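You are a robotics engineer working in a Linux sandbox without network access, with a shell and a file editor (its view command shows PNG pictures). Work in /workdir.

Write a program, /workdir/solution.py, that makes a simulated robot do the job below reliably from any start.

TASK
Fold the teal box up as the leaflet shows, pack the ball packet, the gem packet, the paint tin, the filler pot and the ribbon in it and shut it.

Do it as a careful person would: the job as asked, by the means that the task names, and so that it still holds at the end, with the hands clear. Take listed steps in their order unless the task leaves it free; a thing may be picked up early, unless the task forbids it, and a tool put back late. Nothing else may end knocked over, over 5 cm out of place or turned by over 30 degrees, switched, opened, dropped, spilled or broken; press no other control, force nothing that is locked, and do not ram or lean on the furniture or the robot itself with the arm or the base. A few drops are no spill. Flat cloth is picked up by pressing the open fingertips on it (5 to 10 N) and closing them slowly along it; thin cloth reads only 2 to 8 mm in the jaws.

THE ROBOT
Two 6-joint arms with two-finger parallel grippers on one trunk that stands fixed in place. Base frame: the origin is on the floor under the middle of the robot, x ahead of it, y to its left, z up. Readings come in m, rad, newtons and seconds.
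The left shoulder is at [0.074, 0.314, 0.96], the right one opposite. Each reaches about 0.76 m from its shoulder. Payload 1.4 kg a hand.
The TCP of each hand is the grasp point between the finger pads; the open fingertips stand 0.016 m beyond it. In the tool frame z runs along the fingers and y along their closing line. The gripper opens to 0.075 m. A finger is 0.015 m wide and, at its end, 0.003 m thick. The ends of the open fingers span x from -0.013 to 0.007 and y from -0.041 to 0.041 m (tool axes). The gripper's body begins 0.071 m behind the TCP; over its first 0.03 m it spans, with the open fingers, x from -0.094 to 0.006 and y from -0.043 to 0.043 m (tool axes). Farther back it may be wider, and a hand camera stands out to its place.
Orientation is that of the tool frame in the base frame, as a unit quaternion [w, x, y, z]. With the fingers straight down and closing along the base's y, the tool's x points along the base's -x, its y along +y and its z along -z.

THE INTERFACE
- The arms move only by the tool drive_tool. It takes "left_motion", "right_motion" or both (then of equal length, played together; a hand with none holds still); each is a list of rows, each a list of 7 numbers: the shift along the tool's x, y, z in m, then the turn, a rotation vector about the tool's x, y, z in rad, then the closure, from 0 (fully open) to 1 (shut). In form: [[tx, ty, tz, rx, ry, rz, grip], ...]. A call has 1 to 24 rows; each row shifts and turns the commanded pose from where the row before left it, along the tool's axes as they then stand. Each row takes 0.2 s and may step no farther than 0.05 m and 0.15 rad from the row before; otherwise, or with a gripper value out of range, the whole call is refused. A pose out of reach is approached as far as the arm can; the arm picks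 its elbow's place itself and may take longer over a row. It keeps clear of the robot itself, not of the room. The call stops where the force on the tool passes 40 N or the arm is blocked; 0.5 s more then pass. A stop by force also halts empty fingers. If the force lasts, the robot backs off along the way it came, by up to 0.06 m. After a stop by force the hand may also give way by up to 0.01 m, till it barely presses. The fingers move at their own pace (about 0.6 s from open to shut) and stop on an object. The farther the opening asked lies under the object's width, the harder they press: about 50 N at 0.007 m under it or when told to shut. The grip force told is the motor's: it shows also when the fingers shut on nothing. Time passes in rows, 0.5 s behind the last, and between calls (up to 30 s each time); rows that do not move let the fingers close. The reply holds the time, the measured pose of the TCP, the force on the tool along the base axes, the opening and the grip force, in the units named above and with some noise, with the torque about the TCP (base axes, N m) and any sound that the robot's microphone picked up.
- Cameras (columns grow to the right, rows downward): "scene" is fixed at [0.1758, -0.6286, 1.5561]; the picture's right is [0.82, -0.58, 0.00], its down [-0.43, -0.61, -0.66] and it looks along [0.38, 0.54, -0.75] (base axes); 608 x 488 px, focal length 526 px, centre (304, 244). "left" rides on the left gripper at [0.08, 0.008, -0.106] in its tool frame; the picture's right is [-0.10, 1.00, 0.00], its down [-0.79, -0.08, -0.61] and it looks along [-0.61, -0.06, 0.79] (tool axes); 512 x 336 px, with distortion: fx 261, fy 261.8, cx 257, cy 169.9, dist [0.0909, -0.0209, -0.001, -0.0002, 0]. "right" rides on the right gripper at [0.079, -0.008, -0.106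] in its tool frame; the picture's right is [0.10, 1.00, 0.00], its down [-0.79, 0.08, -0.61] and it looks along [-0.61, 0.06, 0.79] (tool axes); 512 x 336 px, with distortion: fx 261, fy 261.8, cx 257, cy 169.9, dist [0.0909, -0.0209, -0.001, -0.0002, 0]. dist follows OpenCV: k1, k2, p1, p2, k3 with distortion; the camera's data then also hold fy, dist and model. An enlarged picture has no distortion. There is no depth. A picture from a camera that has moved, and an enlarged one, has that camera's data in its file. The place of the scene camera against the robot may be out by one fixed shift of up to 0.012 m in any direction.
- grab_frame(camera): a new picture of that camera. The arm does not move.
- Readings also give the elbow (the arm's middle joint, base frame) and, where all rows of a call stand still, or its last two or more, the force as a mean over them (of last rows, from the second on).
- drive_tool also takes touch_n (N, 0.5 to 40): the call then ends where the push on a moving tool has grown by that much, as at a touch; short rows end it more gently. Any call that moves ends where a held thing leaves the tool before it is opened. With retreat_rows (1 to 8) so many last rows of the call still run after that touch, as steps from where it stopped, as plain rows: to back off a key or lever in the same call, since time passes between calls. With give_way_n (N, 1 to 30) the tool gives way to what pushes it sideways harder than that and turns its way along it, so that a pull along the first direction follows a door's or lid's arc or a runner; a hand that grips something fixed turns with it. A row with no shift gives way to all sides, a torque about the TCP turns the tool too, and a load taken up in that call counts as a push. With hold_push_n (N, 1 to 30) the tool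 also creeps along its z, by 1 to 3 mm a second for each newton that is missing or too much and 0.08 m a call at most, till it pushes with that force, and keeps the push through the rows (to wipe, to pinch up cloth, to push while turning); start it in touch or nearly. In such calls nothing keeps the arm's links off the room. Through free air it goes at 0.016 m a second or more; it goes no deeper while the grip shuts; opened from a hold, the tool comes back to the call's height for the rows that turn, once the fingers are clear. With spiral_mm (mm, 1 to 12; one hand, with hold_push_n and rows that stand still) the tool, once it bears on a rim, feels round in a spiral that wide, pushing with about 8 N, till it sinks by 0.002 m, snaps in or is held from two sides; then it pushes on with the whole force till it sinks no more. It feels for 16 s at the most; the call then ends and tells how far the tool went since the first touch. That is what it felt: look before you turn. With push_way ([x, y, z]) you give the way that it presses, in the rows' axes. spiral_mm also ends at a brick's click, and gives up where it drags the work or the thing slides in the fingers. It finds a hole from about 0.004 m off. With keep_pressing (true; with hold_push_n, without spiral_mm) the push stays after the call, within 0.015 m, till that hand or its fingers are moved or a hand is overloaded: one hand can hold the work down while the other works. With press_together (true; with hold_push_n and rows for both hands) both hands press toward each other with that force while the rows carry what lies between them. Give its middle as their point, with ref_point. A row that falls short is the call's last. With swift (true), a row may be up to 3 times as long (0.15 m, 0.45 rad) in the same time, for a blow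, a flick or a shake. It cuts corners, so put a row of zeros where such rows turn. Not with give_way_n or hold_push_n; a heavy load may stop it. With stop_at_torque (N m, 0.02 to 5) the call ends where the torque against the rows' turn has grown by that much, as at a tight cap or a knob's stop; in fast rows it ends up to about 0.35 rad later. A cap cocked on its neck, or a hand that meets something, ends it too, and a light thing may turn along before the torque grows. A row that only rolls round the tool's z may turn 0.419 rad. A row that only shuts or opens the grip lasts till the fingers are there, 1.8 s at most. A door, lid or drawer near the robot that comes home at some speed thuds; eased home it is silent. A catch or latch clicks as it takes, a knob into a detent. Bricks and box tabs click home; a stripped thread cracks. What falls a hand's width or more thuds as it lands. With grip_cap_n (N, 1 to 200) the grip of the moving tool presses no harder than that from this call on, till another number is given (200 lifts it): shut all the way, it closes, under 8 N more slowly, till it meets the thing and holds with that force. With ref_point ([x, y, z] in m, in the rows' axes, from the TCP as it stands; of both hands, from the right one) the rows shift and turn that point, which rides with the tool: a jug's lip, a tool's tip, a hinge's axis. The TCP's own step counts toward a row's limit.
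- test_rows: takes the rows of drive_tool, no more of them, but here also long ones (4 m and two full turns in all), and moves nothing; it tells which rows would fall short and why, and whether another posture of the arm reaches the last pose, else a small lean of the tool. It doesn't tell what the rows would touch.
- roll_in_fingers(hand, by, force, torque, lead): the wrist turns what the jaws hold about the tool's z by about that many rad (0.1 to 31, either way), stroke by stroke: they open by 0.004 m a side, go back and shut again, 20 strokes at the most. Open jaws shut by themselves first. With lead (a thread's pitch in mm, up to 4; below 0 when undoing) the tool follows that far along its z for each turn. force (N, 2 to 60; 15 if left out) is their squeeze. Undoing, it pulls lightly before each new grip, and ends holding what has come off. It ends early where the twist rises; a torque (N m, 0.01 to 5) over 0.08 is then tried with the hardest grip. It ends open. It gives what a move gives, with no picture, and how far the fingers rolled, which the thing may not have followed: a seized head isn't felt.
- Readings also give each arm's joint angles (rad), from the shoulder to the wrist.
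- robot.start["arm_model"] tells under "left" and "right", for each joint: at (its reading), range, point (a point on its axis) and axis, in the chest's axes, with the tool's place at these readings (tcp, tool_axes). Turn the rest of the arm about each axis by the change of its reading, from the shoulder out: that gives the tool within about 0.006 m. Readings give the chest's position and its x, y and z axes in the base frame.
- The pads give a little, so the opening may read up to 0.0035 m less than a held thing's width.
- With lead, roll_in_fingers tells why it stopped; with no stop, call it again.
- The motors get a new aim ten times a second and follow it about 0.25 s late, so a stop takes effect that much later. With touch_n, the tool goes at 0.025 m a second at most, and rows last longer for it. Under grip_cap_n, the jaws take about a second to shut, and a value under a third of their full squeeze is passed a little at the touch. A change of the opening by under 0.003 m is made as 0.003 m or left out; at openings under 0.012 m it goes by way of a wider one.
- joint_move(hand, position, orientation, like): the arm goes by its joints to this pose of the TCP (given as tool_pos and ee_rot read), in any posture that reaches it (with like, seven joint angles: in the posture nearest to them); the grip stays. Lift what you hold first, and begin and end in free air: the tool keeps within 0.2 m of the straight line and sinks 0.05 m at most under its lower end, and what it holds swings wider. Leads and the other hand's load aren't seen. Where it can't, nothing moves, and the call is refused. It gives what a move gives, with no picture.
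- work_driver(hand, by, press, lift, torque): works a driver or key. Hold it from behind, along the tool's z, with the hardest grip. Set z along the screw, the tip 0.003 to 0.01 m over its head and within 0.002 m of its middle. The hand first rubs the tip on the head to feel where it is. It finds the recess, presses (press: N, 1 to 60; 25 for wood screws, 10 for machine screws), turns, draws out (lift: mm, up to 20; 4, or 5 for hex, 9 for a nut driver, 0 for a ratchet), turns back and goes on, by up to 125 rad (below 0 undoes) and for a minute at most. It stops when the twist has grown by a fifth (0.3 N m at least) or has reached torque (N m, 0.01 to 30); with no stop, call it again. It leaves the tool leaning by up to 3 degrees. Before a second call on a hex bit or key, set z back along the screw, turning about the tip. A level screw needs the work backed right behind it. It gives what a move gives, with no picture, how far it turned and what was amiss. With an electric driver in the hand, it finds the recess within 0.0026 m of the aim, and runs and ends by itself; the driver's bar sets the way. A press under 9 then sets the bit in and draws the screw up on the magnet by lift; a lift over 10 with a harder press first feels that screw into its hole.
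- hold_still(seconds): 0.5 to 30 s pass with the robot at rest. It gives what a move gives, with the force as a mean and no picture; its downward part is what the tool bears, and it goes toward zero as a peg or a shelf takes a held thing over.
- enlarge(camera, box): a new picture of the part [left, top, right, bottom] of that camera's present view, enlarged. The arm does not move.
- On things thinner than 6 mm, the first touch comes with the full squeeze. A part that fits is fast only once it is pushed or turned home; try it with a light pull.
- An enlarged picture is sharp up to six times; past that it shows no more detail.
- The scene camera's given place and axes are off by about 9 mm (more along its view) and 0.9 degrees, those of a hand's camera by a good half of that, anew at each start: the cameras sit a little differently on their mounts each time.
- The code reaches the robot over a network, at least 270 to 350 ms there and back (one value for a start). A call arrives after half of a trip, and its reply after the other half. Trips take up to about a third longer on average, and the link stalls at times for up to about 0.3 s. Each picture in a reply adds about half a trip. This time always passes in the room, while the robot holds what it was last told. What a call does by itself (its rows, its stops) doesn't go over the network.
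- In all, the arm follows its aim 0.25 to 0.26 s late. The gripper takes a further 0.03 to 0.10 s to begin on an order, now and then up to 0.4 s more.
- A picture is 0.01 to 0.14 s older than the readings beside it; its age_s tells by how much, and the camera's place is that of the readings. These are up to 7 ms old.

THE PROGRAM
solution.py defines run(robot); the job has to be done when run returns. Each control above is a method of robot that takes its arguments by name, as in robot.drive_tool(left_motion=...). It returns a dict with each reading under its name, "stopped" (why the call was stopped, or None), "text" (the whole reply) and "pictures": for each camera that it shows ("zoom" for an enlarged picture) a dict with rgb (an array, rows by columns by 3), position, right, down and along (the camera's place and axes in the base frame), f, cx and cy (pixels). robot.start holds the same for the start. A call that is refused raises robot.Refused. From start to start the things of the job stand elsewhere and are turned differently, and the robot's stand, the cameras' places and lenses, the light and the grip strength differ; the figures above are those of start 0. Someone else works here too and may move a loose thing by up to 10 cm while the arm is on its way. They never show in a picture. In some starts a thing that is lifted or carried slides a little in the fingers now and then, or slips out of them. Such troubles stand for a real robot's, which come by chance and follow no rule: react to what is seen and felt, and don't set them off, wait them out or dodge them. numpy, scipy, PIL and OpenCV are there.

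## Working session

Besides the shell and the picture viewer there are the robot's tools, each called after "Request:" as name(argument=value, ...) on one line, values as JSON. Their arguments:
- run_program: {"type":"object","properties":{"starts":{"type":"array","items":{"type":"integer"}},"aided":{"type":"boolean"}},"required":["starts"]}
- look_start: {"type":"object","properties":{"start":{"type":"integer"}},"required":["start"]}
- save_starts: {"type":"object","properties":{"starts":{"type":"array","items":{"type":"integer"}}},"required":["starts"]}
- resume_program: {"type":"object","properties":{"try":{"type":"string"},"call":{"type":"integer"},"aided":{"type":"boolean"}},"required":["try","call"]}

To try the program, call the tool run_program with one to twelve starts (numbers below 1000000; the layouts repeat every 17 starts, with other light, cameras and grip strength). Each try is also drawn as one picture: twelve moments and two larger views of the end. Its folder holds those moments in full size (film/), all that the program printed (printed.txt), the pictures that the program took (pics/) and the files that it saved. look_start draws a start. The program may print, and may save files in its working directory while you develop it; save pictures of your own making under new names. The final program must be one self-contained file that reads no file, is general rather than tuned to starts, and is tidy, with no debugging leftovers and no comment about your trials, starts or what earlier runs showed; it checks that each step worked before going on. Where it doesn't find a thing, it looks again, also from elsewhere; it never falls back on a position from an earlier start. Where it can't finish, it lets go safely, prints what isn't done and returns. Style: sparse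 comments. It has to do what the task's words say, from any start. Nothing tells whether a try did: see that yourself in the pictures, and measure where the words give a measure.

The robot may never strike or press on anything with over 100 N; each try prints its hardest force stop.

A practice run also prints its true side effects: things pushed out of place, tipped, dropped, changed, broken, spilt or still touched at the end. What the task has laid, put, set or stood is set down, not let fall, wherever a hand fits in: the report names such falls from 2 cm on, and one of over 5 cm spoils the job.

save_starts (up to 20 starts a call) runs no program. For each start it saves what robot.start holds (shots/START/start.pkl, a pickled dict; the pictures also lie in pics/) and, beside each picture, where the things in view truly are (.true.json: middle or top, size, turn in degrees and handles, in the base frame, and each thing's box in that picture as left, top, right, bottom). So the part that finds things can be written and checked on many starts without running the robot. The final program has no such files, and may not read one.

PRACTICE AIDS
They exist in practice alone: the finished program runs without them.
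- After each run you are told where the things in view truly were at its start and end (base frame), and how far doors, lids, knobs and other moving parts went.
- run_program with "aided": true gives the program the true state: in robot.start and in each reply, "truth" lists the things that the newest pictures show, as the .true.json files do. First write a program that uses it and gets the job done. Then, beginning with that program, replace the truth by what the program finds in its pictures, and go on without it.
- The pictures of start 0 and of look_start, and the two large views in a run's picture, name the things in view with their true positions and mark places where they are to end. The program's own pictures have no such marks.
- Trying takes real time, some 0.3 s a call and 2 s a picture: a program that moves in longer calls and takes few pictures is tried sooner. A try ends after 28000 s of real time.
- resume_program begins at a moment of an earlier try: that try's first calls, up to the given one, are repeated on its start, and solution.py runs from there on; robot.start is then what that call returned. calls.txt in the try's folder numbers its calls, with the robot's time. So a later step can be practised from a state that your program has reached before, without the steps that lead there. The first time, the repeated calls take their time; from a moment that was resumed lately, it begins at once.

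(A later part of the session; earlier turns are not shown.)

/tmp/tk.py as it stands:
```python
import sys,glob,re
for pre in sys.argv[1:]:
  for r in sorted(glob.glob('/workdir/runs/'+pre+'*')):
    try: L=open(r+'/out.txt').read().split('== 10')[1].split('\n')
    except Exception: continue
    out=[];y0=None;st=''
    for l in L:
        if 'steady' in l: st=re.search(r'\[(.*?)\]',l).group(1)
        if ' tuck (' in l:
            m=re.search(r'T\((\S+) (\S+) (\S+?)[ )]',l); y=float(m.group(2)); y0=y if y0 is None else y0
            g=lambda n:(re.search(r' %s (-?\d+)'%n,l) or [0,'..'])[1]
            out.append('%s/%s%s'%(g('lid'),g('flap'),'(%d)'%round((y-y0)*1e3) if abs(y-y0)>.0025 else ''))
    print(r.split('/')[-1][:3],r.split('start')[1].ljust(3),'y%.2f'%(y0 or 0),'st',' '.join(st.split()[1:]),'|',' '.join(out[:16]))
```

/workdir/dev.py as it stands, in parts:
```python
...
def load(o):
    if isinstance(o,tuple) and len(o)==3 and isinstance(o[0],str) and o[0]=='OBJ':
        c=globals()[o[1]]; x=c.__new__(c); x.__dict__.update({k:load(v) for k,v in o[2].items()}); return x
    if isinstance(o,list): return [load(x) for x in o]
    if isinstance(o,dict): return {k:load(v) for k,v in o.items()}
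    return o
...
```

Request:
run_program(starts=[142,148,149,150,151,152,153,154], aided=true)

```text
start 142: the program ran to its end; ended at 1917 s after 880 calls; force stops 0; side effects: none; picture: runs/092_start142/film.png
truly, at the start (base frame, m): teal box middle [0.405, -0.108, 0.741], turned 152.0 degrees; ball packet middle [0.474, 0.279, 0.758], turned 75.0 degrees; teal box inside top [0.404, -0.11, 0.743], turned 152.0 degrees; gem packet middle [0.562, 0.296, 0.757], turned 75.0 degrees; paint tin middle [0.621, 0.198, 0.758], turned 75.0 degrees; filler pot middle [0.642, 0.275, 0.758], turned 75.0 degrees; ribbon middle [0.541, 0.219, 0.757], turned 75.0 degrees; teal box right side middle [0.309, -0.058, 0.741], turned to -0.0 degrees (shut 90.0, open 0.0); teal box right back ear middle [0.257, -0.158, 0.741], turned to 0.0 degrees (shut 90.0, open 0.0); teal box right front ear middle [0.361, 0.042, 0.741], turned to -0.0 degrees (shut 90.0, open 0.0); teal box back wall middle [0.353, -0.209, 0.741], turned to -0.0 degrees (shut 90.0, open 0.0); teal box front wall middle [0.458, -0.008, 0.741], turned to -0.0 degrees (shut 90.0, open 0.0); supplies board middle [0.54, 0.261, 0.758], turned 75.0 degrees; teal box wall top middle [0.471, 0.019, 0.741], turned to -0.0 degrees (shut 90.0, open 0.0); teal box inner wall middle [0.485, 0.045, 0.741], turned to -0.0 degrees (shut 90.0, open 0.0); teal box right lid wing middle [0.215, -0.262, 0.741], turned to 0.0 degrees (shut 90.0, open 0.0)
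truly, at the end (base frame, m): teal box middle [0.411, -0.047, 0.741], turned 179.0 degrees; ball packet middle [0.446, -0.017, 0.753], turned -1.0 degrees; teal box inside top [0.411, -0.049, 0.743], turned 179.0 degrees; gem packet middle [0.367, -0.048, 0.752], turned -2.0 degrees; paint tin middle [0.382, -0.006, 0.753], turned -2.0 degrees; filler pot middle [0.387, -0.101, 0.753], turned -15.0 degrees; ribbon middle [0.443, -0.077, 0.752], turned 87.0 degrees; supplies board middle [0.54, 0.261, 0.758], turned 75.0 degrees; teal box right back ear middle [0.357, -0.13, 0.768], turned to 89.5 degrees (shut 90.0, open 0.0); teal box back wall middle [0.409, -0.135, 0.768], turned to 87.5 degrees (shut 90.0, open 0.0); teal box left back ear middle [0.462, -0.132, 0.768], turned to 89.4 degrees (shut 90.0, open 0.0)
truly, parts that move: teal box right side turns from 90 (shut) to 0 (open) degrees: -0 at the start, -0 to 133.6 on the way, 89.7 at the end; teal box right back ear turns from 90 (shut) to 0 (open) degrees: 0 at the start, 0 to 148.4 on the way, 89.5 at the end; teal box right front ear turns from 90 (shut) to 0 (open) degrees: -0 at the start, -0.9 to 130.9 on the way, 89.6 at the end; teal box back wall turns from 90 (shut) to 0 (open) degrees: -0 at the start, -1.4 to 88.4 on the way, 87.5 at the end; teal box front wall turns from 90 (shut) to 0 (open) degrees: -0 at the start, -4.4 to 90.5 on the way, 89.5 at the end; teal box wall top turns from 90 (shut) to 0 (open) degrees: -0 at the start, -0.1 to 98.3 on the way, 88.3 at the end; teal box inner wall turns from 90 (shut) to 0 (open) degrees: -0 at the start, -0.8 to 107.2 on the way, 90.9 at the end; teal box right lid wing turns from 90 (shut) to 0 (open) degrees: 0 at the start, 0 to 156.2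 on the way, 91.5 at the end

start 148: the program ran to its end; ended at 702 s after 316 calls; force stops 0; side effects: kit box left front ear is still touched; picture: runs/092_start148/film.png
truly, at the start (base frame, m): teal box middle [0.503, -0.131, 0.741], turned 169.0 degrees; ball packet middle [0.491, 0.269, 0.758], turned 65.0 degrees; teal box inside top [0.503, -0.133, 0.743], turned 169.0 degrees; gem packet middle [0.58, 0.272, 0.757], turned 65.0 degrees; paint tin middle [0.623, 0.165, 0.758], turned 65.0 degrees; filler pot middle [0.656, 0.237, 0.758], turned 65.0 degrees; ribbon middle [0.547, 0.199, 0.757], turned 65.0 degrees; teal box right side middle [0.397, -0.111, 0.741], turned to -0.0 degrees (shut 90.0, open 0.0); teal box right front ear middle [0.417, -0.001, 0.741], turned to -0.0 degrees (shut 90.0, open 0.0); teal box right back ear middle [0.376, -0.222, 0.741], turned to 0.0 degrees (shut 90.0, open 0.0); teal box front wall middle [0.524, -0.02, 0.741], turned to -0.0 degrees (shut 90.0, open 0.0); teal box wall top middle [0.529, 0.01, 0.741], turned to -0.0 degrees (shut 90.0, open 0.0); teal box inner wall middle [0.535, 0.039, 0.741], turned to -0.0 degrees (shut 90.0, open 0.0); teal box back wall middle [0.482, -0.243, 0.741], turned to -0.0 degrees (shut 90.0, open 0.0); teal box right lid wing middle [0.366, -0.334, 0.741], turned to 0.0 degrees (shut 90.0, open 0.0); teal box left side middle [0.609, -0.151, 0.741], turned to -0.0 degrees (shut 90.0, open 0.0)
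truly, at the end (base frame, m): teal box middle [0.244, -0.105, 0.116], turned 37.0 degrees; ball packet middle [0.491, 0.269, 0.758], turned 65.0 degrees; teal box inside top [0.244, -0.107, 0.115], turned 37.0 degrees; gem packet middle [0.58, 0.272, 0.757], turned 65.0 degrees; paint tin middle [0.623, 0.165, 0.758], turned 65.0 degrees; filler pot middle [0.656, 0.237, 0.758], turned 65.0 degrees; ribbon middle [0.547, 0.199, 0.757], turned 65.0 degrees; supplies board middle [0.553, 0.24, 0.758], turned 65.0 degrees
truly, parts that move: teal box right side turns from 90 (shut) to 0 (open) degrees: -0 at the start, -0 to 139.1 on the way, 82.4 at the end; teal box right front ear turns from 90 (shut) to 0 (open) degrees: -0 at the start, -9.3 to 0.3 on the way, 0.3 at the end; teal box right back ear turns from 90 (shut) to 0 (open) degrees: 0 at the start, -9.3 to 0.2 on the way, -0.8 at the end; teal box front wall turns from 90 (shut) to 0 (open) degrees: -0 at the start, -1.5 to 0.5 on the way, -1.5 at the end; teal box wall top turns from 90 (shut) to 0 (open) degrees: -0 at the start, -0.1 to 0.4 on the way, 0.4 at the end; teal box inner wall turns from 90 (shut) to 0 (open) degrees: -0 at the start, -0.1 to 0.6 on the way, 0.6 at the end; teal box back wall turns from 90 (shut) to 0 (open) degrees: -0 at the start, -3.2 to 0.6 on the way, -3.2 at the end; teal box right lid wing turns from 90 (shut) to 0 (open) degrees: 0 at the start, 0 to 0 on the way, 0 at the end

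start 149: the program ran to its end; ended at 2200 s after 978 calls; force stops 0; side effects: none; picture: runs/092_start149/film.png
truly, at the start (base frame, m): teal box middle [0.465, -0.131, 0.741], turned 157.0 degrees; ball packet middle [0.428, 0.271, 0.758], turned 76.0 degrees; teal box inside top [0.464, -0.132, 0.743], turned 157.0 degrees; gem packet middle [0.515, 0.29, 0.757], turned 76.0 degrees; paint tin middle [0.576, 0.192, 0.758], turned 76.0 degrees; filler pot middle [0.596, 0.269, 0.758], turned 76.0 degrees; ribbon middle [0.496, 0.212, 0.757], turned 76.0 degrees; teal box right side middle [0.365, -0.088, 0.741], turned to -0.0 degrees (shut 90.0, open 0.0); supplies board middle [0.494, 0.254, 0.758], turned 76.0 degrees; teal box right back ear middle [0.321, -0.192, 0.741], turned to 0.0 degrees (shut 90.0, open 0.0); teal box right front ear middle [0.41, 0.015, 0.741], turned to -0.0 degrees (shut 90.0, open 0.0); teal box back wall middle [0.421, -0.235, 0.741], turned to -0.0 degrees (shut 90.0, open 0.0); teal box right lid wing middle [0.287, -0.299, 0.741], turned to 0.0 degrees (shut 90.0, open 0.0); teal box front wall middle [0.509, -0.027, 0.741], turned to -0.0 degrees (shut 90.0, open 0.0); teal box wall top middle [0.521, 0.001, 0.741], turned to -0.0 degrees (shut 90.0, open 0.0); teal box inner wall middle [0.532, 0.028, 0.741], turned to -0.0 degrees (shut 90.0, open 0.0)
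truly, at the end (base frame, m): teal box middle [0.402, -0.043, 0.741], turned 180.0 degrees; ball packet middle [0.437, -0.013, 0.753], turned 0.0 degrees; teal box inside top [0.402, -0.045, 0.743], turned 180.0 degrees; gem packet middle [0.359, -0.043, 0.752], turned 2.0 degrees; paint tin middle [0.368, -0.003, 0.753], turned 1.0 degrees; filler pot middle [0.379, -0.084, 0.753], turned -15.0 degrees; ribbon middle [0.433, -0.072, 0.752], turned 89.0 degrees; supplies board middle [0.494, 0.254, 0.758], turned 76.0 degrees; teal box right back ear middle [0.35, -0.126, 0.768], turned to 89.5 degrees (shut 90.0, open 0.0); teal box back wall middle [0.402, -0.131, 0.768], turned to 87.7 degrees (shut 90.0, open 0.0); teal box left back ear middle [0.455, -0.126, 0.768], turned to 89.5 degrees (shut 90.0, open 0.0)
truly, parts that move: teal box right side turns from 90 (shut) to 0 (open) degrees: -0 at the start, -0 to 120.9 on the way, 89.7 at the end; teal box right back ear turns from 90 (shut) to 0 (open) degrees: 0 at the start, -0.7 to 148 on the way, 89.5 at the end; teal box right front ear turns from 90 (shut) to 0 (open) degrees: -0 at the start, -1.9 to 130.6 on the way, 89.6 at the end; teal box back wall turns from 90 (shut) to 0 (open) degrees: -0 at the start, -1 to 87.7 on the way, 87.7 at the end; teal box right lid wing turns from 90 (shut) to 0 (open) degrees: 0 at the start, 0 to 150.3 on the way, 88.1 at the end; teal box front wall turns from 90 (shut) to 0 (open) degrees: -0 at the start, -5.6 to 90.6 on the way, 89.5 at the end; teal box wall top turns from 90 (shut) to 0 (open) degrees: -0 at the start, -0.1 to 91.5 on the way, 85.9 at the end; teal box inner wall turns from 90 (shut) to 0 (open) degrees: -0 at the start, -1.6 to 106.4 on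 the way, 93.3 at the end

start 150: the program ran to its end; ended at 2114 s after 980 calls; force stops 0; side effects: none; picture: runs/092_start150/film.png
truly, at the start (base frame, m): teal box middle [0.4, -0.221, 0.741], turned 176.0 degrees; ball packet middle [0.499, 0.128, 0.758], turned -136.0 degrees; teal box inside top [0.4, -0.223, 0.743], turned 176.0 degrees; gem packet middle [0.415, 0.158, 0.757], turned -136.0 degrees; paint tin middle [0.415, 0.273, 0.758], turned -136.0 degrees; filler pot middle [0.358, 0.218, 0.758], turned -136.0 degrees; ribbon middle [0.473, 0.213, 0.757], turned -136.0 degrees; teal box right front ear middle [0.299, -0.102, 0.741], turned to -0.0 degrees (shut 90.0, open 0.0); teal box wall top middle [0.409, -0.078, 0.741], turned to -0.0 degrees (shut 90.0, open 0.0); teal box inner wall middle [0.411, -0.049, 0.741], turned to -0.0 degrees (shut 90.0, open 0.0); teal box front wall middle [0.407, -0.108, 0.741], turned to -0.0 degrees (shut 90.0, open 0.0); teal box right side middle [0.292, -0.214, 0.741], turned to -0.0 degrees (shut 90.0, open 0.0); supplies board middle [0.452, 0.177, 0.758], turned -136.0 degrees; teal box left front ear middle [0.515, -0.115, 0.741], turned to -0.0 degrees (shut 90.0, open 0.0); teal box right back ear middle [0.285, -0.327, 0.741], turned to 0.0 degrees (shut 90.0, open 0.0); teal box left side middle [0.508, -0.228, 0.741], turned to -0.0 degrees (shut 90.0, open 0.0)
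truly, at the end (base frame, m): teal box middle [0.364, -0.117, 0.741], turned -176.0 degrees; ball packet middle [0.398, -0.086, 0.753], turned -176.0 degrees; teal box inside top [0.365, -0.118, 0.743], turned -176.0 degrees; gem packet middle [0.321, -0.12, 0.752], turned -170.0 degrees; paint tin middle [0.332, -0.073, 0.753], turned 139.0 degrees; filler pot middle [0.346, -0.157, 0.753], turned 150.0 degrees; ribbon middle [0.39, -0.136, 0.752], turned 123.0 degrees; teal box lid flap middle [0.384, -0.385, 0.871], turned to 58.7 degrees (shut 90.0, open 0.0); teal box right lid wing middle [0.302, -0.317, 0.82], turned to 90.8 degrees (shut 90.0, open 0.0); teal box lid middle [0.38, -0.321, 0.802], turned to 21.7 degrees (shut 90.0, open 0.0); teal box left lid wing middle [0.456, -0.306, 0.82], turned to 88.4 degrees (shut 90.0, open 0.0); teal box right back ear middle [0.318, -0.204, 0.768], turned to 88.3 degrees (shut 90.0, open 0.0); teal box back wall middle [0.373, -0.229, 0.748], turned to 13.8 degrees (shut 90.0, open 0.0); teal box left back ear middle [0.423, -0.197, 0.768], turned to 87.4 degrees (shut 90.0, open 0.0); teal box right side middle [0.283, -0.123, 0.768], turned to 89.2 degrees (shut 90.0, open 0.0); supplies board middle [0.452, 0.177, 0.758], turned -136.0 degrees
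truly, parts that move: teal box right front ear turns from 90 (shut) to 0 (open) degrees: -0 at the start, -2 to 129.9 on the way, 89.6 at the end; teal box wall top turns from 90 (shut) to 0 (open) degrees: -0 at the start, -0.1 to 96.8 on the way, 89.4 at the end; teal box inner wall turns from 90 (shut) to 0 (open) degrees: -0 at the start, -0 to 105.9 on the way, 89.9 at the end; teal box front wall turns from 90 (shut) to 0 (open) degrees: -0 at the start, -3.4 to 90.5 on the way, 89.5 at the end; teal box right side turns from 90 (shut) to 0 (open) degrees: -0 at the start, -0 to 129.1 on the way, 89.2 at the end; teal box left front ear turns from 90 (shut) to 0 (open) degrees: -0 at the start, -11.8 to 131.7 on the way, 89.6 at the end; teal box right back ear turns from 90 (shut) to 0 (open) degrees: 0 at the start, 0 to 149 on the way, 88.3 at the end; teal box left side turns from 90 (shut) to 0 (open) degrees: -0 at the start, -0 to 141.9 on the way, 89.2 at the end

start 151: the program ran to its end; ended at 2345 s after 1064 calls; force stops 1, the hardest at 40 N; side effects: none; picture: runs/092_start151/film.png
truly, at the start (base frame, m): teal box middle [0.363, -0.133, 0.741], turned -164.0 degrees; ball packet middle [0.441, 0.253, 0.758], turned 125.0 degrees; teal box inside top [0.364, -0.134, 0.743], turned -164.0 degrees; gem packet middle [0.483, 0.331, 0.757], turned 125.0 degrees; paint tin middle [0.597, 0.313, 0.758], turned 125.0 degrees; filler pot middle [0.551, 0.379, 0.758], turned 125.0 degrees; ribbon middle [0.529, 0.266, 0.757], turned 125.0 degrees; teal box wall top middle [0.324, 0.005, 0.741], turned to -0.0 degrees (shut 90.0, open 0.0); teal box front wall middle [0.332, -0.024, 0.741], turned to -0.0 degrees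 (shut 90.0, open 0.0); teal box right front ear middle [0.228, -0.054, 0.741], turned to -0.0 degrees (shut 90.0, open 0.0); teal box inner wall middle [0.316, 0.033, 0.741], turned to -0.0 degrees (shut 90.0, open 0.0); teal box right side middle [0.259, -0.163, 0.741], turned to -0.0 degrees (shut 90.0, open 0.0); teal box left front ear middle [0.436, 0.005, 0.741], turned to -0.0 degrees (shut 90.0, open 0.0); teal box left side middle [0.467, -0.103, 0.741], turned to -0.0 degrees (shut 90.0, open 0.0); teal box right back ear middle [0.29, -0.271, 0.741], turned to 0.0 degrees (shut 90.0, open 0.0); teal box back wall middle [0.394, -0.242, 0.741], turned to -0.0 degrees (shut 90.0, open 0.0)
truly, at the end (base frame, m): teal box middle [0.411, -0.039, 0.741], turned -172.0 degrees; ball packet middle [0.448, -0.004, 0.753], turned -174.0 degrees; teal box inside top [0.411, -0.041, 0.743], turned -172.0 degrees; gem packet middle [0.374, -0.042, 0.752], turned -169.0 degrees; paint tin middle [0.375, -0.002, 0.753], turned 42.0 degrees; filler pot middle [0.395, -0.08, 0.753], turned 27.0 degrees; ribbon middle [0.445, -0.061, 0.752], turned 133.0 degrees; teal box lid flap middle [0.449, -0.317, 0.852], turned to 58.3 degrees (shut 90.0, open 0.0); teal box right lid wing middle [0.36, -0.25, 0.808], turned to 84.8 degrees (shut 90.0, open 0.0); teal box lid middle [0.439, -0.247, 0.789], turned to 23.7 degrees (shut 90.0, open 0.0); supplies board middle [0.496, 0.291, 0.758], turned 125.0 degrees; teal box left lid wing middle [0.516, -0.229, 0.808], turned to 84.8 degrees (shut 90.0, open 0.0); teal box right back ear middle [0.37, -0.13, 0.768], turned to 87.5 degrees (shut 90.0, open 0.0); teal box back wall middle [0.426, -0.151, 0.745], turned to 6.7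 degrees (shut 90.0, open 0.0)
truly, parts that move: teal box wall top turns from 90 (shut) to 0 (open) degrees: -0 at the start, -0.1 to 100 on the way, 89.7 at the end; teal box front wall turns from 90 (shut) to 0 (open) degrees: -0 at the start, -3.5 to 90.7 on the way, 89.5 at the end; teal box right front ear turns from 90 (shut) to 0 (open) degrees: -0 at the start, -1.6 to 130 on the way, 89.6 at the end; teal box inner wall turns from 90 (shut) to 0 (open) degrees: -0 at the start, -0 to 105.8 on the way, 89.5 at the end; teal box right side turns from 90 (shut) to 0 (open) degrees: -0 at the start, -0 to 126.9 on the way, 89.2 at the end; teal box left front ear turns from 90 (shut) to 0 (open) degrees: -0 at the start, -3 to 130.5 on the way, 89.6 at the end; teal box left side turns from 90 (shut) to 0 (open) degrees: -0 at the start, -0 to 136.7 on the way, 89.2 at the end; teal box right back ear turns from 90 (shut) to 0 (open) degrees: 0 at the start, -0.1 to 147.8 on the way, 87.5 at the end

start 152: the program ran to its end; ended at 2400 s after 1072 calls; force stops 0; side effects: none; picture: runs/092_start152/film.png
truly, at the start (base frame, m): teal box middle [0.497, -0.162, 0.741], turned 164.0 degrees; ball packet middle [0.517, 0.183, 0.758], turned -109.0 degrees; teal box inside top [0.497, -0.163, 0.743], turned 164.0 degrees; gem packet middle [0.429, 0.17, 0.757], turned -109.0 degrees; paint tin middle [0.376, 0.272, 0.758], turned -109.0 degrees; filler pot middle [0.35, 0.197, 0.758], turned -109.0 degrees; ribbon middle [0.454, 0.246, 0.757], turned -109.0 degrees; teal box right side middle [0.393, -0.131, 0.741], turned to -0.0 degrees (shut 90.0, open 0.0); teal box right front ear middle [0.425, -0.023, 0.741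], turned to -0.0 degrees (shut 90.0, open 0.0); teal box right back ear middle [0.362, -0.239, 0.741], turned to 0.0 degrees (shut 90.0, open 0.0); teal box front wall middle [0.529, -0.053, 0.741], turned to -0.0 degrees (shut 90.0, open 0.0); teal box wall top middle [0.538, -0.024, 0.741], turned to -0.0 degrees (shut 90.0, open 0.0); teal box inner wall middle [0.546, 0.004, 0.741], turned to -0.0 degrees (shut 90.0, open 0.0); teal box back wall middle [0.465, -0.27, 0.741], turned to -0.0 degrees (shut 90.0, open 0.0); teal box right lid wing middle [0.34, -0.35, 0.741], turned to 0.0 degrees (shut 90.0, open 0.0); supplies board middle [0.453, 0.204, 0.758], turned -109.0 degrees
truly, at the end (base frame, m): teal box middle [0.397, -0.054, 0.741], turned -179.0 degrees; ball packet middle [0.432, -0.026, 0.753], turned -179.0 degrees; teal box inside top [0.397, -0.056, 0.743], turned -179.0 degrees; gem packet middle [0.358, -0.054, 0.752], turned 3.0 degrees; paint tin middle [0.368, -0.007, 0.753], turned 162.0 degrees; filler pot middle [0.375, -0.094, 0.753], turned 175.0 degrees; ribbon middle [0.422, -0.077, 0.752], turned 133.0 degrees; teal box lid flap middle [0.401, -0.308, 0.888], turned to 62.8 degrees (shut 90.0, open 0.0); teal box right lid wing middle [0.324, -0.242, 0.831], turned to 92.5 degrees (shut 90.0, open 0.0); teal box lid middle [0.401, -0.252, 0.813], turned to 21.0 degrees (shut 90.0, open 0.0); teal box left lid wing middle [0.477, -0.24, 0.831], turned to 89.7 degrees (shut 90.0, open 0.0); supplies board middle [0.453, 0.204, 0.758], turned -109.0 degrees; teal box back wall middle [0.399, -0.165, 0.751], turned to 19.9 degrees (shut 90.0, open 0.0); teal box right back ear middle [0.347, -0.139, 0.767], turned to 87.8 degrees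 (shut 90.0, open 0.0); teal box left back ear middle [0.45, -0.137, 0.767], turned to 87.6 degrees (shut 90.0, open 0.0)
truly, parts that move: teal box right side turns from 90 (shut) to 0 (open) degrees: -0 at the start, -0 to 138.7 on the way, 91.4 at the end; teal box right front ear turns from 90 (shut) to 0 (open) degrees: -0 at the start, -8.4 to 131 on the way, 89.6 at the end; teal box right back ear turns from 90 (shut) to 0 (open) degrees: 0 at the start, -8.4 to 148.1 on the way, 87.8 at the end; teal box front wall turns from 90 (shut) to 0 (open) degrees: -0 at the start, -2.6 to 90.5 on the way, 89.5 at the end; teal box wall top turns from 90 (shut) to 0 (open) degrees: -0 at the start, -0.1 to 97.2 on the way, 90.9 at the end; teal box inner wall turns from 90 (shut) to 0 (open) degrees: -0 at the start, -0 to 101.7 on the way, 88.4 at the end; teal box back wall turns from 90 (shut) to 0 (open) degrees: -0 at the start, -1.4 to 81.4 on the way, 19.9 at the end; teal box right lid wing turns from 90 (shut) to 0 (open) degrees: 0 at the start, 0 to 156.3 on the way, 92.5 at the end

start 153: the program ran to its end; ended at 2274 s after 993 calls; force stops 0; side effects: none; picture: runs/092_start153/film.png
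truly, at the start (base frame, m): teal box middle [0.507, -0.121, 0.741], turned 179.0 degrees; ball packet middle [0.527, 0.318, 0.758], turned 34.0 degrees; teal box inside top [0.507, -0.123, 0.743], turned 179.0 degrees; gem packet middle [0.605, 0.275, 0.757], turned 34.0 degrees; paint tin middle [0.586, 0.161, 0.758], turned 34.0 degrees; filler pot middle [0.652, 0.206, 0.758], turned 34.0 degrees; ribbon middle [0.539, 0.23, 0.757], turned 34.0 degrees; teal box right side middle [0.399, -0.119, 0.741], turned to -0.0 degrees (shut 90.0, open 0.0); teal box right front ear middle [0.401, -0.007, 0.741], turned to -0.0 degrees (shut 90.0, open 0.0); teal box right back ear middle [0.397, -0.232, 0.741], turned to 0.0 degrees (shut 90.0, open 0.0); teal box front wall middle [0.509, -0.008, 0.741], turned to -0.0 degrees (shut 90.0, open 0.0); teal box wall top middle [0.509, 0.022, 0.741], turned to -0.0 degrees (shut 90.0, open 0.0); teal box inner wall middle [0.51, 0.051, 0.741], turned to -0.0 degrees (shut 90.0, open 0.0); teal box back wall middle [0.505, -0.235, 0.741], turned to -0.0 degrees (shut 90.0, open 0.0); teal box right lid wing middle [0.405, -0.344, 0.741], turned to 0.0 degrees (shut 90.0, open 0.0); teal box left side middle [0.615, -0.123, 0.741], turned to -0.0 degrees (shut 90.0, open 0.0)
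truly, at the end (base frame, m): teal box middle [0.425, -0.022, 0.741], turned -177.0 degrees; ball packet middle [0.461, 0.01, 0.753], turned 3.0 degrees; teal box inside top [0.425, -0.023, 0.743], turned -177.0 degrees; gem packet middle [0.387, -0.023, 0.752], turned 8.0 degrees; paint tin middle [0.392, 0.018, 0.753], turned -39.0 degrees; filler pot middle [0.406, -0.062, 0.753], turned -47.0 degrees; ribbon middle [0.454, -0.044, 0.752], turned -69.0 degrees; teal box lid flap middle [0.437, -0.286, 0.876], turned to 63.7 degrees (shut 90.0, open 0.0); teal box right lid wing middle [0.357, -0.218, 0.824], turned to 91.0 degrees (shut 90.0, open 0.0); teal box lid middle [0.434, -0.224, 0.805], turned to 20.3 degrees (shut 90.0, open 0.0); teal box left lid wing middle [0.51, -0.211, 0.824], turned to 91.0 degrees (shut 90.0, open 0.0); supplies board middle [0.565, 0.262, 0.758], turned 34.0 degrees; teal box right back ear middle [0.377, -0.108, 0.767], turned to 87.9 degrees (shut 90.0, open 0.0); teal box back wall middle [0.43, -0.134, 0.749], turned to 16.4 degrees (shut 90.0, open 0.0)
truly, parts that move: teal box right side turns from 90 (shut) to 0 (open) degrees: -0 at the start, -0 to 139.4 on the way, 91.4 at the end; teal box right front ear turns from 90 (shut) to 0 (open) degrees: -0 at the start, -9.9 to 131.2 on the way, 89.6 at the end; teal box right back ear turns from 90 (shut) to 0 (open) degrees: 0 at the start, -9.8 to 148.3 on the way, 87.9 at the end; teal box front wall turns from 90 (shut) to 0 (open) degrees: -0 at the start, -3.4 to 90.5 on the way, 89.5 at the end; teal box wall top turns from 90 (shut) to 0 (open) degrees: -0 at the start, -0.1 to 97 on the way, 89.1 at the end; teal box inner wall turns from 90 (shut) to 0 (open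) degrees: -0 at the start, -0 to 104.9 on the way, 90.2 at the end; teal box back wall turns from 90 (shut) to 0 (open) degrees: -0 at the start, -1.5 to 88 on the way, 16.4 at the end; teal box right lid wing turns from 90 (shut) to 0 (open) degrees: 0 at the start, 0 to 155.6 on the way, 91 at the end

start 154: the program ran to its end; ended at 2363 s after 1024 calls; force stops 0; side effects: none; picture: runs/092_start154/film.png
truly, at the start (base frame, m): teal box middle [0.382, -0.198, 0.741], turned 170.0 degrees; ball packet middle [0.508, 0.204, 0.758], turned -39.0 degrees; teal box inside top [0.382, -0.2, 0.743], turned 170.0 degrees; gem packet middle [0.49, 0.117, 0.757], turned -39.0 degrees; paint tin middle [0.375, 0.102, 0.758], turned -39.0 degrees; filler pot middle [0.438, 0.052, 0.758], turned -39.0 degrees; ribbon middle [0.427, 0.167, 0.757], turned -39.0 degrees; teal box right side middle [0.276, -0.18, 0.741], turned to -0.0 degrees (shut 90.0, open 0.0); teal box front wall middle [0.401, -0.087, 0.741], turned to -0.0 degrees (shut 90.0, open 0.0); teal box right front ear middle [0.294, -0.069, 0.741], turned to -0.0 degrees (shut 90.0, open 0.0); teal box wall top middle [0.406, -0.057, 0.741], turned to -0.0 degrees (shut 90.0, open 0.0); teal box back wall middle [0.363, -0.31, 0.741], turned to -0.0 degrees (shut 90.0, open 0.0); teal box left side middle [0.489, -0.216, 0.741], turned to -0.0 degrees (shut 90.0, open 0.0); teal box inner wall middle [0.411, -0.028, 0.741], turned to -0.0 degrees (shut 90.0, open 0.0); teal box right back ear middle [0.257, -0.291, 0.741], turned to 0.0 degrees (shut 90.0, open 0.0); supplies board middle [0.466, 0.151, 0.758], turned -39.0 degrees
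truly, at the end (base frame, m): teal box middle [0.371, -0.172, 0.741], turned -178.0 degrees; ball packet middle [0.409, -0.142, 0.753], turned 2.0 degrees; teal box inside top [0.371, -0.174, 0.743], turned -178.0 degrees; gem packet middle [0.335, -0.177, 0.752], turned -28.0 degrees; paint tin middle [0.342, -0.129, 0.753], turned -97.0 degrees; filler pot middle [0.348, -0.23, 0.753], turned -97.0 degrees; ribbon middle [0.401, -0.196, 0.752], turned -97.0 degrees; teal box lid flap middle [0.375, -0.285, 0.955], turned to 57.7 degrees (shut 90.0, open 0.0); teal box right lid wing middle [0.299, -0.282, 0.865], turned to 90.8 degrees (shut 90.0, open 0.0); teal box lid middle [0.376, -0.299, 0.861], turned to 41.9 degrees (shut 90.0, open 0.0); teal box left lid wing middle [0.452, -0.276, 0.865], turned to 90.9 degrees (shut 90.0, open 0.0); teal box right back ear middle [0.322, -0.258, 0.768], turned to 87.7 degrees (shut 90.0, open 0.0); teal box back wall middle [0.375, -0.277, 0.76], turned to 45.4 degrees (shut 90.0, open 0.0); teal box left back ear middle [0.427, -0.254, 0.768], turned to 88.1 degrees (shut 90.0, open 0.0); teal box right side middle [0.29, -0.175, 0.768], turned to 89.1 degrees (shut 90.0, open 0.0); teal box left side middle [0.453, -0.169, 0.768], turned to 89.1 degrees (shut 90.0, open 0.0)
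truly, parts that move: teal box right side turns from 90 (shut) to 0 (open) degrees: -0 at the start, -0 to 128.9 on the way, 89.1 at the end; teal box front wall turns from 90 (shut) to 0 (open) degrees: -0 at the start, -2.8 to 91 on the way, 89.5 at the end; teal box right front ear turns from 90 (shut) to 0 (open) degrees: -0 at the start, -1 to 130.6 on the way, 89.6 at the end; teal box wall top turns from 90 (shut) to 0 (open) degrees: -0 at the start, -0.1 to 90.2 on the way, 86.5 at the end; teal box back wall turns from 90 (shut) to 0 (open) degrees: -0 at the start, -0.2 to 75.4 on the way, 45.4 at the end; teal box left side turns from 90 (shut) to 0 (open) degrees: -0 at the start, -0 to 146.9 on the way, 89.1 at the end; teal box inner wall turns from 90 (shut) to 0 (open) degrees: -0 at the start, -0 to 107.2 on the way, 92.7 at the end; teal box right back ear turns from 90 (shut) to 0 (open) degrees: 0 at the start, 0 to 148.2 on the way, 87.7 at the end
```

```bash
cd /workdir; cut -c1-170 runs/092_start148/out.txt | sed -n 1,48p; python3 /tmp/tk.py 092_start142
```

```text
== 0 finding the box #0 t=0
 look #8 r n101 0.99 BAD T(0.503 -0.131 -11) e(-2 8 1.7 z-0.3)
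 cal right 11 miss [1.5 3.  2.3 2.2 3.1 3.1 2.1 1.6 2.6 2.9 0.6] dq [ 0.1 -3.4  1.6 -0.8  0.9  1.4] base [-6.   2.6 -4. ] cam [-0.8  4.2 -5.8]
edge 0.3325000000000002 [0.4, -0.17, 0.0] [0.395, -0.03, 0.0]
== 1 the side walls #36 t=83
 look #54 r n110 0.96 T(0.502 -0.131 -10) e(-10 1 -0.6 z0.5) near 13/14
 look #71 r n82 0.99 T(0.511 -0.137 -10) e(-10 1 -0.3 z0.8) near 64/64
 look #103 r n88 0.86 T(0.422 -0.171 0) e(-9 0 -0.5 z1.1) far 18/18
 look #121 r n123 0.78 T(0.436 -0.169 0) e(-9 -0 -0.2 z1.2) far 87/87 ffe 0/-11 fbe 0/-11
 look #151 r n91 0.94 T(0.414 -0.172 0) e(-11 -1 -0.7 z0.4) near 83/82 ffe 0/-11 fbe 0/-11
== 2 gauging the left arm #151 t=318
 look #167 l n122 0.91 BAD T(0.414 -0.172 0) e(-10 -5 -0.2 z0.1) ffe 0/-11 fbe 0/-11
 cal left 9 miss [1.6 1.2 0.9 1.5 0.8 1.7 1.5 0.8 1. ] dq [ 0.3 -2.2 -0.6  2.7  0.9  1. ] base [-1.  -0.2 -7.4] cam [ 0.6 -2.1  1.4]
== 3 the ears #174 t=377
  #180 pinned [-57.8 178.8   4.5] T(0.288 -0.171 -33 tilt1) near 82 far 86 ffe -11 fbe -11
 look #182 r n19 0.11 BAD T(0.288 -0.171 -33 tilt1) e(9 -68 0.1 z-0.0) ffe 0/-11 fbe -0/-11
Trouble with the ears: the box has been moved
  ! #187 heard: thud
 look #190 r n0 0.00 BAD T(0.241 -0.104 -143 tilt146) e(35 -66 110.2 z-0.0)
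 look #192 r n0 0.00 BAD T(0.241 -0.104 -143 tilt146) e(35 -66 110.2 z-0.0)
 look #194 r n0 0.00 BAD T(0.241 -0.104 -143 tilt146) e(35 -66 110.2 z-0.0)
 look #196 r n0 0.00 BAD T(0.241 -0.104 -143 tilt146) e(35 -66 110.2 z-0.0)
 look #198 r n0 0.00 BAD T(0.241 -0.104 -143 tilt146) e(35 -66 110.2 z-0.0)
 look #201 r n0 0.00 BAD T(0.241 -0.104 -143 tilt146) e(35 -66 110.2 z-0.0)
 look #203 r n0 0.00 BAD T(0.241 -0.104 -143 tilt146) e(35 -66 110.2 z-0.0)
 look #205 r n0 0.00 BAD T(0.242 -0.104 -143 tilt146) e(34 -66 110.2 z-0.0)
  ! #206 right hand out of reach, approached as far as the arm can: row 4 (row 4: the arm would meet the robot's body; short by 0.003 m and 0.052 rad)
  ! #207 right hand out of reach, approached as far as the arm can: row 1 (row 1: the arm would meet the robot's body; short by 0.007 m and 0.122 rad)
  ! #208 right hand out of reach, approached as far as the arm can: row 1 (row 1: the arm would meet the robot's body; short by 0.006 m and 0.087 rad)
  ! #209 right hand out of reach, approached as far as the arm can: row 1 (row 1: the arm would meet the robot's body; short by 0.006 m and 0.105 rad)
  ! #210 right hand out of reach, approached as far as the arm can: row 1 (row 1: the arm would meet the robot's body; short by 0.007 m and 0.122 rad)
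  ! #211 right hand out of reach, approached as far as the arm can: row 1 (row 1: the arm would meet the robot's body; short by 0.007 m and 0.105 rad)
  ! #212 right hand out of reach, approached as far as the arm can: row 1 (row 1: the arm would meet the robot's body; short by 0.007 m and 0.122 rad)
  ! #213 right hand out of reach, approached as far as the arm can: row 1 (row 1: the arm would meet the robot's body; short by 0.009 m and 0.14 rad)
Trouble with the ears: the arm would meet the robot's body
 look #219 r n0 0.00 BAD T(0.242 -0.104 -143 tilt146) e(34 -66 110.2 z-0.0)
 look #221 r n0 0.00 BAD T(0.242 -0.104 -143 tilt146) e(34 -66 110.2 z-0.0)
 look #223 r n0 0.00 BAD T(0.242 -0.104 -143 tilt146) e(34 -66 110.2 z-0.0)
 look #225 r n0 0.00 BAD T(0.242 -0.104 -143 tilt146) e(34 -66 110.2 z-0.0)
 look #227 r n0 0.00 BAD T(0.242 -0.104 -143 tilt146) e(34 -66 110.2 z-0.0)
 look #230 r n0 0.00 BAD T(0.242 -0.104 -143 tilt146) e(34 -66 110.2 z-0.0)
 look #232 r n0 0.00 BAD T(0.242 -0.104 -143 tilt146) e(34 -66 110.2 z-0.0)
 look #234 r n0 0.00 BAD T(0.243 -0.104 -143 tilt146) e(33 -66 110.2 z-0.0)
  ! #235 right hand out of reach, approached as far as the arm can: row 5 (row 5: the arm would meet the robot's body; short by 0.003 m and 0.052 rad)
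  ! #236 right hand out of reach, approached as far as the arm can: row 1 (row 1: the arm would meet the robot's body; short by 0.005 m and 0.07 rad)
  ! #237 right hand out of reach, approached as far as the arm can: row 1 (row 1: the arm would meet the robot's body; short by 0.006 m and 0.105 rad)
  ! #238 right hand out of reach, approached as far as the arm can: row 1 (row 1: the arm would meet the robot's body; short by 0.008 m and 0.122 rad)
  ! #239 right hand out of reach, approached as far as the arm can: row 1 (row 1: the arm would meet the robot's body; short by 0.006 m and 0.105 rad)
092 142 y-0.04 st 77.6 50.2 | 62/71 69/81 71/104 74/106 78/104 80/112(-3) 82/111(-3) 83/110(-3)
```

```bash
cd /workdir && for s in 149 150 152 154; do echo "--- $s"; awk '/SPOIL/{f=1} f' runs/092_start$s/out.txt | grep -v -E "BAD|tuck \(|lag|lid [0-9]+/[0-9?]+ flap 89/" | sed -E 's/ top [0-9]+ inner [0-9]+//; s/ (nbe|fbe|nw|fw) [0-9/]+//g' | cut -c1-130 | head -19; done
```

```text
--- 149
SPOIL 1
  #835 spoilt T(0.402 -0.035 -1) front 89 lid 76 flap 65
Trouble with shutting the lid: the lid doesn't go down
 look #846 r n248 0.89 T(0.402 -0.035 -1) e(-9 -2 -0.4 z0.6) back 47/46 lid 41/43 flap 67/66
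  #858 steady [-41.7  77.9  51.5] T(0.402 -0.041 0) back 46
 look #861 r n246 0.89 T(0.402 -0.041 0) e(-7 -2 -0.9 z-0.8) back 45/? lid 43/? flap 69/66
  #868 goal (20, -15, np.float64(59.37859113674529)) 48 T(0.402 -0.044 0) lid 8 flap 52
 look #873 r n88 0.82 T(0.403 -0.044 0) e(-16 -0 -0.3 z0.4) back 14/? lid 23/23 flap 60/57
  #873 prop T(0.403 -0.044 0) lid 23 flap 57
Trouble with shutting the lid: the wings don't go in
 look #894 r n255 0.89 T(0.403 -0.044 0) e(-9 -3 -0.3 z0.8) back 25/? lid 22/22 flap 59/59
  #919 steady [-43.4  78.3  51.6] T(0.403 -0.042 0) back 26
 look #922 r n87 0.86 UNSHOWN T(0.403 -0.042 0) e(-9 0 -0.6 z1.2)
 look #923 r n87 0.87 T(0.403 -0.042 0) e(-9 -0 -0.6 z0.9)
  #923 prop T(0.403 -0.042 0) back 26
 look #976 r n115 0.98 UNSHOWN T(0.402 -0.043 0) e(-11 -2 -0.4 z0.1) back 88/88 lid 91/95 flap 98/85
== end #978 t=2200 T(0.402 -0.043 0) back 88
--- 150
SPOIL 1
  #918 spoilt T(0.364 -0.112 2) front 89 lid 76 flap 66
Trouble with shutting the lid: the lid doesn't go down
 look #930 r n235 0.84 T(0.363 -0.111 2) e(3 -3 0.4 z-1.8) back 46/46 lid 44/43 flap 60/66
  #941 steady [-43.7  77.9  49.5] T(0.363 -0.117 3)
 look #944 r n219 0.79 T(0.363 -0.117 3) e(6 -3 -0.2 z-0.5) back 46/? lid 42/? flap 67/66
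  #951 goal (20, -15, np.float64(63.27359213697257)) 38 T(0.363 -0.119 3 tilt1) front 89 lid 10 flap 56
 look #956 r n114 0.91 T(0.363 -0.119 3) e(-1 -3 0.8 z0.5) back 10/? lid 25/? flap 59/57
  #956 prop T(0.363 -0.119 3) flap 57
Trouble with shutting the lid: the wings don't go in
 look #977 r n220 0.81 UNSHOWN T(0.364 -0.117 4) e(3 -5 0.4 z0.5) back 13/14 lid 22/22 flap 66/59
 look #979 r n94 1.00 UNSHOWN T(0.364 -0.117 4) e(0 -4 0.5 z0.0) back 48/14 lid -2/22 flap 15/59
== end #980 t=2114 T(0.364 -0.117 4) back 14 lid 22 flap 59 near 89
--- 152
SPOIL 1
  #872 spoilt T(0.393 -0.050 0) front 89 lid 76 flap 67
Trouble with shutting the lid: the lid doesn't go down
 look #884 r n240 0.78 T(0.393 -0.050 0) e(-6 -1 -1.0 z-1.5) back 45/46 lid 42/43 flap 72/69
  #895 steady [-43.2  78.5  50.1] T(0.393 -0.058 0) near 91
 look #898 r n244 0.78 T(0.393 -0.058 0) e(-4 -0 -0.2 z-1.3) back 44/? lid 43/? flap 72/?
 look #898 r n114 0.75 T(0.393 -0.058 0) e(-5 7 -0.3 z-0.1) lid 92/?
  #905 goal (20, -15, np.float64(52.195902739352675)) 48 T(0.393 -0.060 0) front 89 lid 8 flap 47 near 91
 look #910 r n102 0.87 T(0.394 -0.060 1) e(-11 -1 -0.5 z0.2) back 9/? lid 27/? flap 59/57 far 93/89
  #910 prop T(0.394 -0.060 1) flap 57 near 91
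Trouble with shutting the lid: the wings don't go in
 look #932 r n237 0.88 T(0.393 -0.060 1) e(-7 -1 -0.5 z-0.2) back 10/10 lid 18/19 flap 63/?
 look #932 r n123 0.73 T(0.393 -0.060 1) e(-7 -2 -0.3 z-0.3) back 88/10 lid 92/19
  #956 steady [-44.2  77.5  51.4] T(0.397 -0.054 1)
 look #959 r n93 0.89 UNSHOWN T(0.397 -0.054 1) e(-8 3 -0.3 z1.1)
 look #960 r n96 0.91 T(0.397 -0.054 1) e(-7 3 -0.2 z1.1)
  #960 prop T(0.397 -0.054 1)
Trouble with shutting the lid: the wings don't go in
 look #980 r n235 0.88 T(0.396 -0.053 1) e(-7 -1 -0.3 z-0.1) back 12/? lid 18/19 flap 63/62
--- 154
SPOIL 2
  #919 spoilt T(0.371 -0.161 0) front 89 lid 76 flap 57
Trouble with shutting the lid: the lid doesn't go down
 look #931 r n188 0.94 T(0.371 -0.161 0) e(16 -5 0.0 z-0.2) back 43/46 lid 46/42 flap 58/58
  #941 steady [-42.3  78.1  49.8] T(0.371 -0.166 1)
 look #944 r n71 0.71 UNSHOWN T(0.371 -0.166 1) e(18 -5 -0.5 z-0.6) back 64/? lid 11/? flap 25/58
 look #960 r n125 0.69 UNSHOWN T(0.371 -0.166 1) e(16 -6 -0.4 z-0.7) back 70/? lid 13/42 flap 61/58
 look #962 r n118 0.86 UNSHOWN T(0.371 -0.166 1) e(14 -5 -0.3 z0.0) back 64/46 lid 18/42 flap 69/58
 look #963 s n241 0.97 T(0.371 -0.166 1) e(14 0 -0.2 z-3.0) back 47/46 lid 43/42 flap 55/58
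 look #965 r n119 0.86 UNSHOWN T(0.371 -0.166 1) e(13 -5 -0.3 z-0.1) back 63/46 lid 20/42 flap 70/58
 look #967 r n186 0.90 T(0.371 -0.166 1) e(16 -6 -0.2 z-0.4) back 42/46 lid 46/42 flap 58/58
Trouble with shutting the lid: the lid doesn't stay shut
  #979 steady [-42.6  78.6  49.6] T(0.371 -0.172 2) back 45 flap 58
 look #982 r n119 0.66 UNSHOWN T(0.371 -0.172 2) e(17 -4 -0.4 z0.0) back 71/45 lid 12/? flap 61/58 far 92/89
 look #984 r n113 0.81 UNSHOWN T(0.371 -0.172 2) e(15 -5 -0.5 z0.0) back 62/? lid 21/? flap 70/58 far 92/89
 look #985 s n238 0.97 T(0.371 -0.172 2) e(14 1 -0.4 z-2.6) back 46/? lid 43/? flap 56/58
 look #987 r n112 0.80 UNSHOWN T(0.371 -0.172 2) e(15 -4 -0.5 z-0.5) back 60/? lid 23/? flap 70/58
 look #989 r n122 0.67 UNSHOWN T(0.371 -0.172 2) e(17 -4 -0.4 z-0.1) back 74/45 lid 8/? flap 61/58 far 92/89
 look #990 s n254 0.97 T(0.371 -0.172 2) e(14 0 -0.4 z-2.5) back 46/45 lid 43/? flap 56/58
```

```bash
cd /workdir && cat /tmp/bx.py | head -30; grep -n "def pin" -A22 src/g_build.py | cut -d- -f2-; grep -n "def ears" -A22 src/g_build.py | cut -d- -f2-; python3 /tmp/bx.py 092_start148 170 188 left | cut -c1-200
```

```text
"""bx.py RUN a b hand name: per call: box pose, crease, opening"""
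import sys,glob,pickle,numpy as np
np.set_printoptions(suppress=True,precision=0,linewidth=200)
run=sorted(glob.glob('/workdir/runs/'+sys.argv[1]+'*'))[-1]; a,b=int(sys.argv[2]),int(sys.argv[3]); h=sys.argv[4]; names=sys.argv[5:]
for n,name,kw,r in pickle.load(open(run+'/calls.pkl','rb')):
    if a<=n<=b and h+'_tool_pos' in r:
        t={x['name']:x for x in r.get('truth',[])}; B=t.get('teal box'); m=kw.get(h+'_motion')
        print(n,name[:4],'%2d'%len(m) if m else '  ','cap%d'%kw['grip_cap_n'] if kw.get('grip_cap_n',200)<200 else '','g%.0f'%(75*(1-m[-1][6])) if m else '',np.array(r[h+'_tool_pos'])*1e3,'w%.1f %.0fN'%(r[h+'_gripper_width']*1e3,r[h+'_gripper_force']),np.array(r[h+'_ft_force']),(np.array(B['centre'])*1e3,round(B['yaw']%360-180),B['tilt']) if B else '',[t['teal box '+k]['now'] if 'teal box '+k in t else None for k in names],'STOP' if r.get('stopped') else '')
35:    def pin(self, x):
        """The left hand pins the blank's front end to the table."""
        def pose(height):
            return self.astride([x, 0.182, CARD + height], 41)

        self.hover(self.left, lambda: backed(pose(0.02), 0.1), 0)
        self.move(self.left, pose(0.008), settle=1)
        self.move(self.left, pose(-0.004), speed=0.03)
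        self.move(self.left, pose(0), force=-12 * Z)
        say('pinned', (apply(inv(self.box.pose) @ self.left.pose, TIP) * 1e3))

    def unpin(self):
        self.move(self.left, self.left.want)
        self.move(self.left, backed(raised(self.left.want, 0.02), 0.1))

    def ear(self, name, least, goal):
        """Takes an ear by its faces from above and twists it in."""
        side = PANELS[name][0]
        s, e = SIDES[side], PANELS[name][2][0]

        def pose(angle, tilt, upright=87):
            grip = tool([-s * np.cos(tilt * RAD), -e * np.sin(tilt * RAD), 0], Y * e * s, np.array([s * 0.1135, e * 0.1305, 0]))
            return self.box.folded({side: upright, name: angle}).frames[name] @ grip
82:    def ears(self):
        self.bring(self.flat_spot())
        pinned = None
        for name, pin in (("far back ear", -0.055), ("near back ear", -0.055), ("far front ear", -0.055), ("near front ear", 0.055)):
            least, goal = (66, 132) if "front" in name else (76, 149)
            if self.box.fold[name] > least:
                continue
            if pin != pinned:
                if pinned:
                    self.aside()
                    self.unpin()
                self.pin(pin)
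                pinned = pin
            self.ear(name, least, goal)
        if pinned:
            self.unpin()

    def aside(self):
        self.go(self.right, tool([0.25, 0, -1], -X, apply(self.box.pose, [-0.03, -0.12, 0.13])))

    def front(self):
        """The right hand lifts the blank's front end for the left to get under it and push the wall up."""
        def wedge(y, z):
170 driv 14  g75 [318.  -8. 866.] w75.0 0N [ 2. -0.  1.] (array([ 414., -172.,  742.]), 0, 0) [] 
172 driv 24  g75 [432.  99. 873.] w75.0 0N [ 2. -2.  0.] (array([ 414., -172.,  742.]), 0, 0) [] 
173 driv  5  g75 [452. 111. 881.] w75.0 0N [ 2. -2.  1.] (array([ 414., -172.,  742.]), 0, 0) [] 
175 driv 23  g0 [354.  84. 853.] w0.0 40N [ 3. -1.  0.] (array([ 414., -172.,  742.]), 0, 0) [] 
177 driv  4  g0 [355.  19. 767.] w0.0 41N [-4.  3.  2.] (array([ 414., -172.,  742.]), 0, 0) [] 
178 driv  1  g0 [358.  17. 765.] w0.0 40N [ 5. -1. -2.] (array([ 414., -172.,  742.]), 0, 0) [] 
179 driv  3  g0 [357.  16. 758.] w0.0 40N [-4.  2.  4.] (array([ 414., -172.,  742.]), 0, 0) [] 
180 driv  4  g0 [352.  18. 755.] w0.0 41N [ 2.  1. 15.] (array([ 288., -171.,  742.]), -33, 1) [] 
181 driv      [352.  18. 755.] w0.0 40N [ 2. -0. 14.] (array([ 288., -171.,  742.]), -33, 1) [] 
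183 driv      [352.  18. 755.] w0.0 40N [-0. -1. 13.] (array([ 288., -171.,  742.]), -33, 1) [] 
185 driv      [352.  18. 755.] w0.0 40N [ 2.  0. 13.] (array([ 288., -171.,  742.]), -33, 1) [] 
186 driv  2  g20 [352.  10. 768.] w19.9 0N [ 1. -1.  2.] (array([ 289., -171.,  732.]), -33, 10) [] 
187 driv 24  g75 [409. 328. 903.] w75.0 0N [ 1. -1. -2.] (array([ 241., -104.,  119.]), -143, 146) [] 
188 driv 12  g75 [300. 486. 973.] w75.0 0N [-0. -0. -1.] (array([ 241., -104.,  119.]), -143, 146) [] 
```

```bash
cd /workdir && python3 - <<'E'
import pickle,numpy as np
np.set_printoptions(suppress=True,precision=3,linewidth=200)
C=pickle.load(open('runs/092_start148/calls.pkl','rb'))
for n,name,kw,r in C:
    if 174<=n<=186 and 't' in r:
        t={x['name']:x for x in r.get('truth',[])}
        print(n,name[:5],[k for k in kw if 'motion' in k],r['t'],'R',np.array(r.get('right_tool_pos',0)),{k[9:]:(v['centre'],v.get('now')) for k,v in t.items() if k in('teal box','teal box inner wall')})
E
ls runs/092_start148/pics | sed -n '/^17[0-9]/p;/^18[0-9]/p' | head; cat runs/092_start148/printed.txt | head -5; ls runs/092_start148/film
```

```text
175 drive ['left_motion'] 384.3 R [ 0.298 -0.487  0.974] {'': ([0.414, -0.172, 0.742], None), 'inner wall': ([0.415, 0.001, 0.742], -0.0)}
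177 drive ['left_motion'] 386.6 R [ 0.298 -0.487  0.974] {'': ([0.414, -0.172, 0.742], None), 'inner wall': ([0.415, 0.001, 0.742], -0.0)}
178 drive ['left_motion'] 387.7 R [ 0.298 -0.486  0.974] {'': ([0.414, -0.172, 0.742], None), 'inner wall': ([0.415, 0.001, 0.742], -0.0)}
179 drive ['left_motion'] 389.1 R [ 0.298 -0.487  0.974] {'': ([0.414, -0.172, 0.742], None), 'inner wall': ([0.415, 0.0, 0.741], 0.0)}
180 drive ['left_motion'] 390.7 R [ 0.298 -0.486  0.974] {'': ([0.288, -0.171, 0.742], None), 'inner wall': ([0.382, -0.026, 0.741], 0.6)}
181 drive ['right_motion'] 396.2 R [ 0.502 -0.31   0.845] {'': ([0.288, -0.171, 0.742], None), 'inner wall': ([0.382, -0.026, 0.741], 0.6)}
183 drive ['right_motion'] 401.7 R [ 0.418 -0.253  0.879] {'': ([0.288, -0.171, 0.742], None), 'inner wall': ([0.382, -0.026, 0.741], 0.6)}
185 drive ['right_motion'] 408.0 R [ 0.298 -0.486  0.972] {'': ([0.288, -0.171, 0.742], None), 'inner wall': ([0.382, -0.026, 0.741], 0.6)}
186 drive ['left_motion'] 409.2 R [ 0.298 -0.487  0.972] {'': ([0.289, -0.171, 0.732], None), 'inner wall': ([0.382, -0.026, 0.747], 0.6)}
184_right.json
184_right.png
189_left.json
189_left.png
00_0s.png
01_18s.png
02_62s.png
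03_84s.png
04_112s.png
05_167s.png
06_209s.png
07_295s.png
08_375s.png
09_465s.png
10_651s.png
11_702s.png
```

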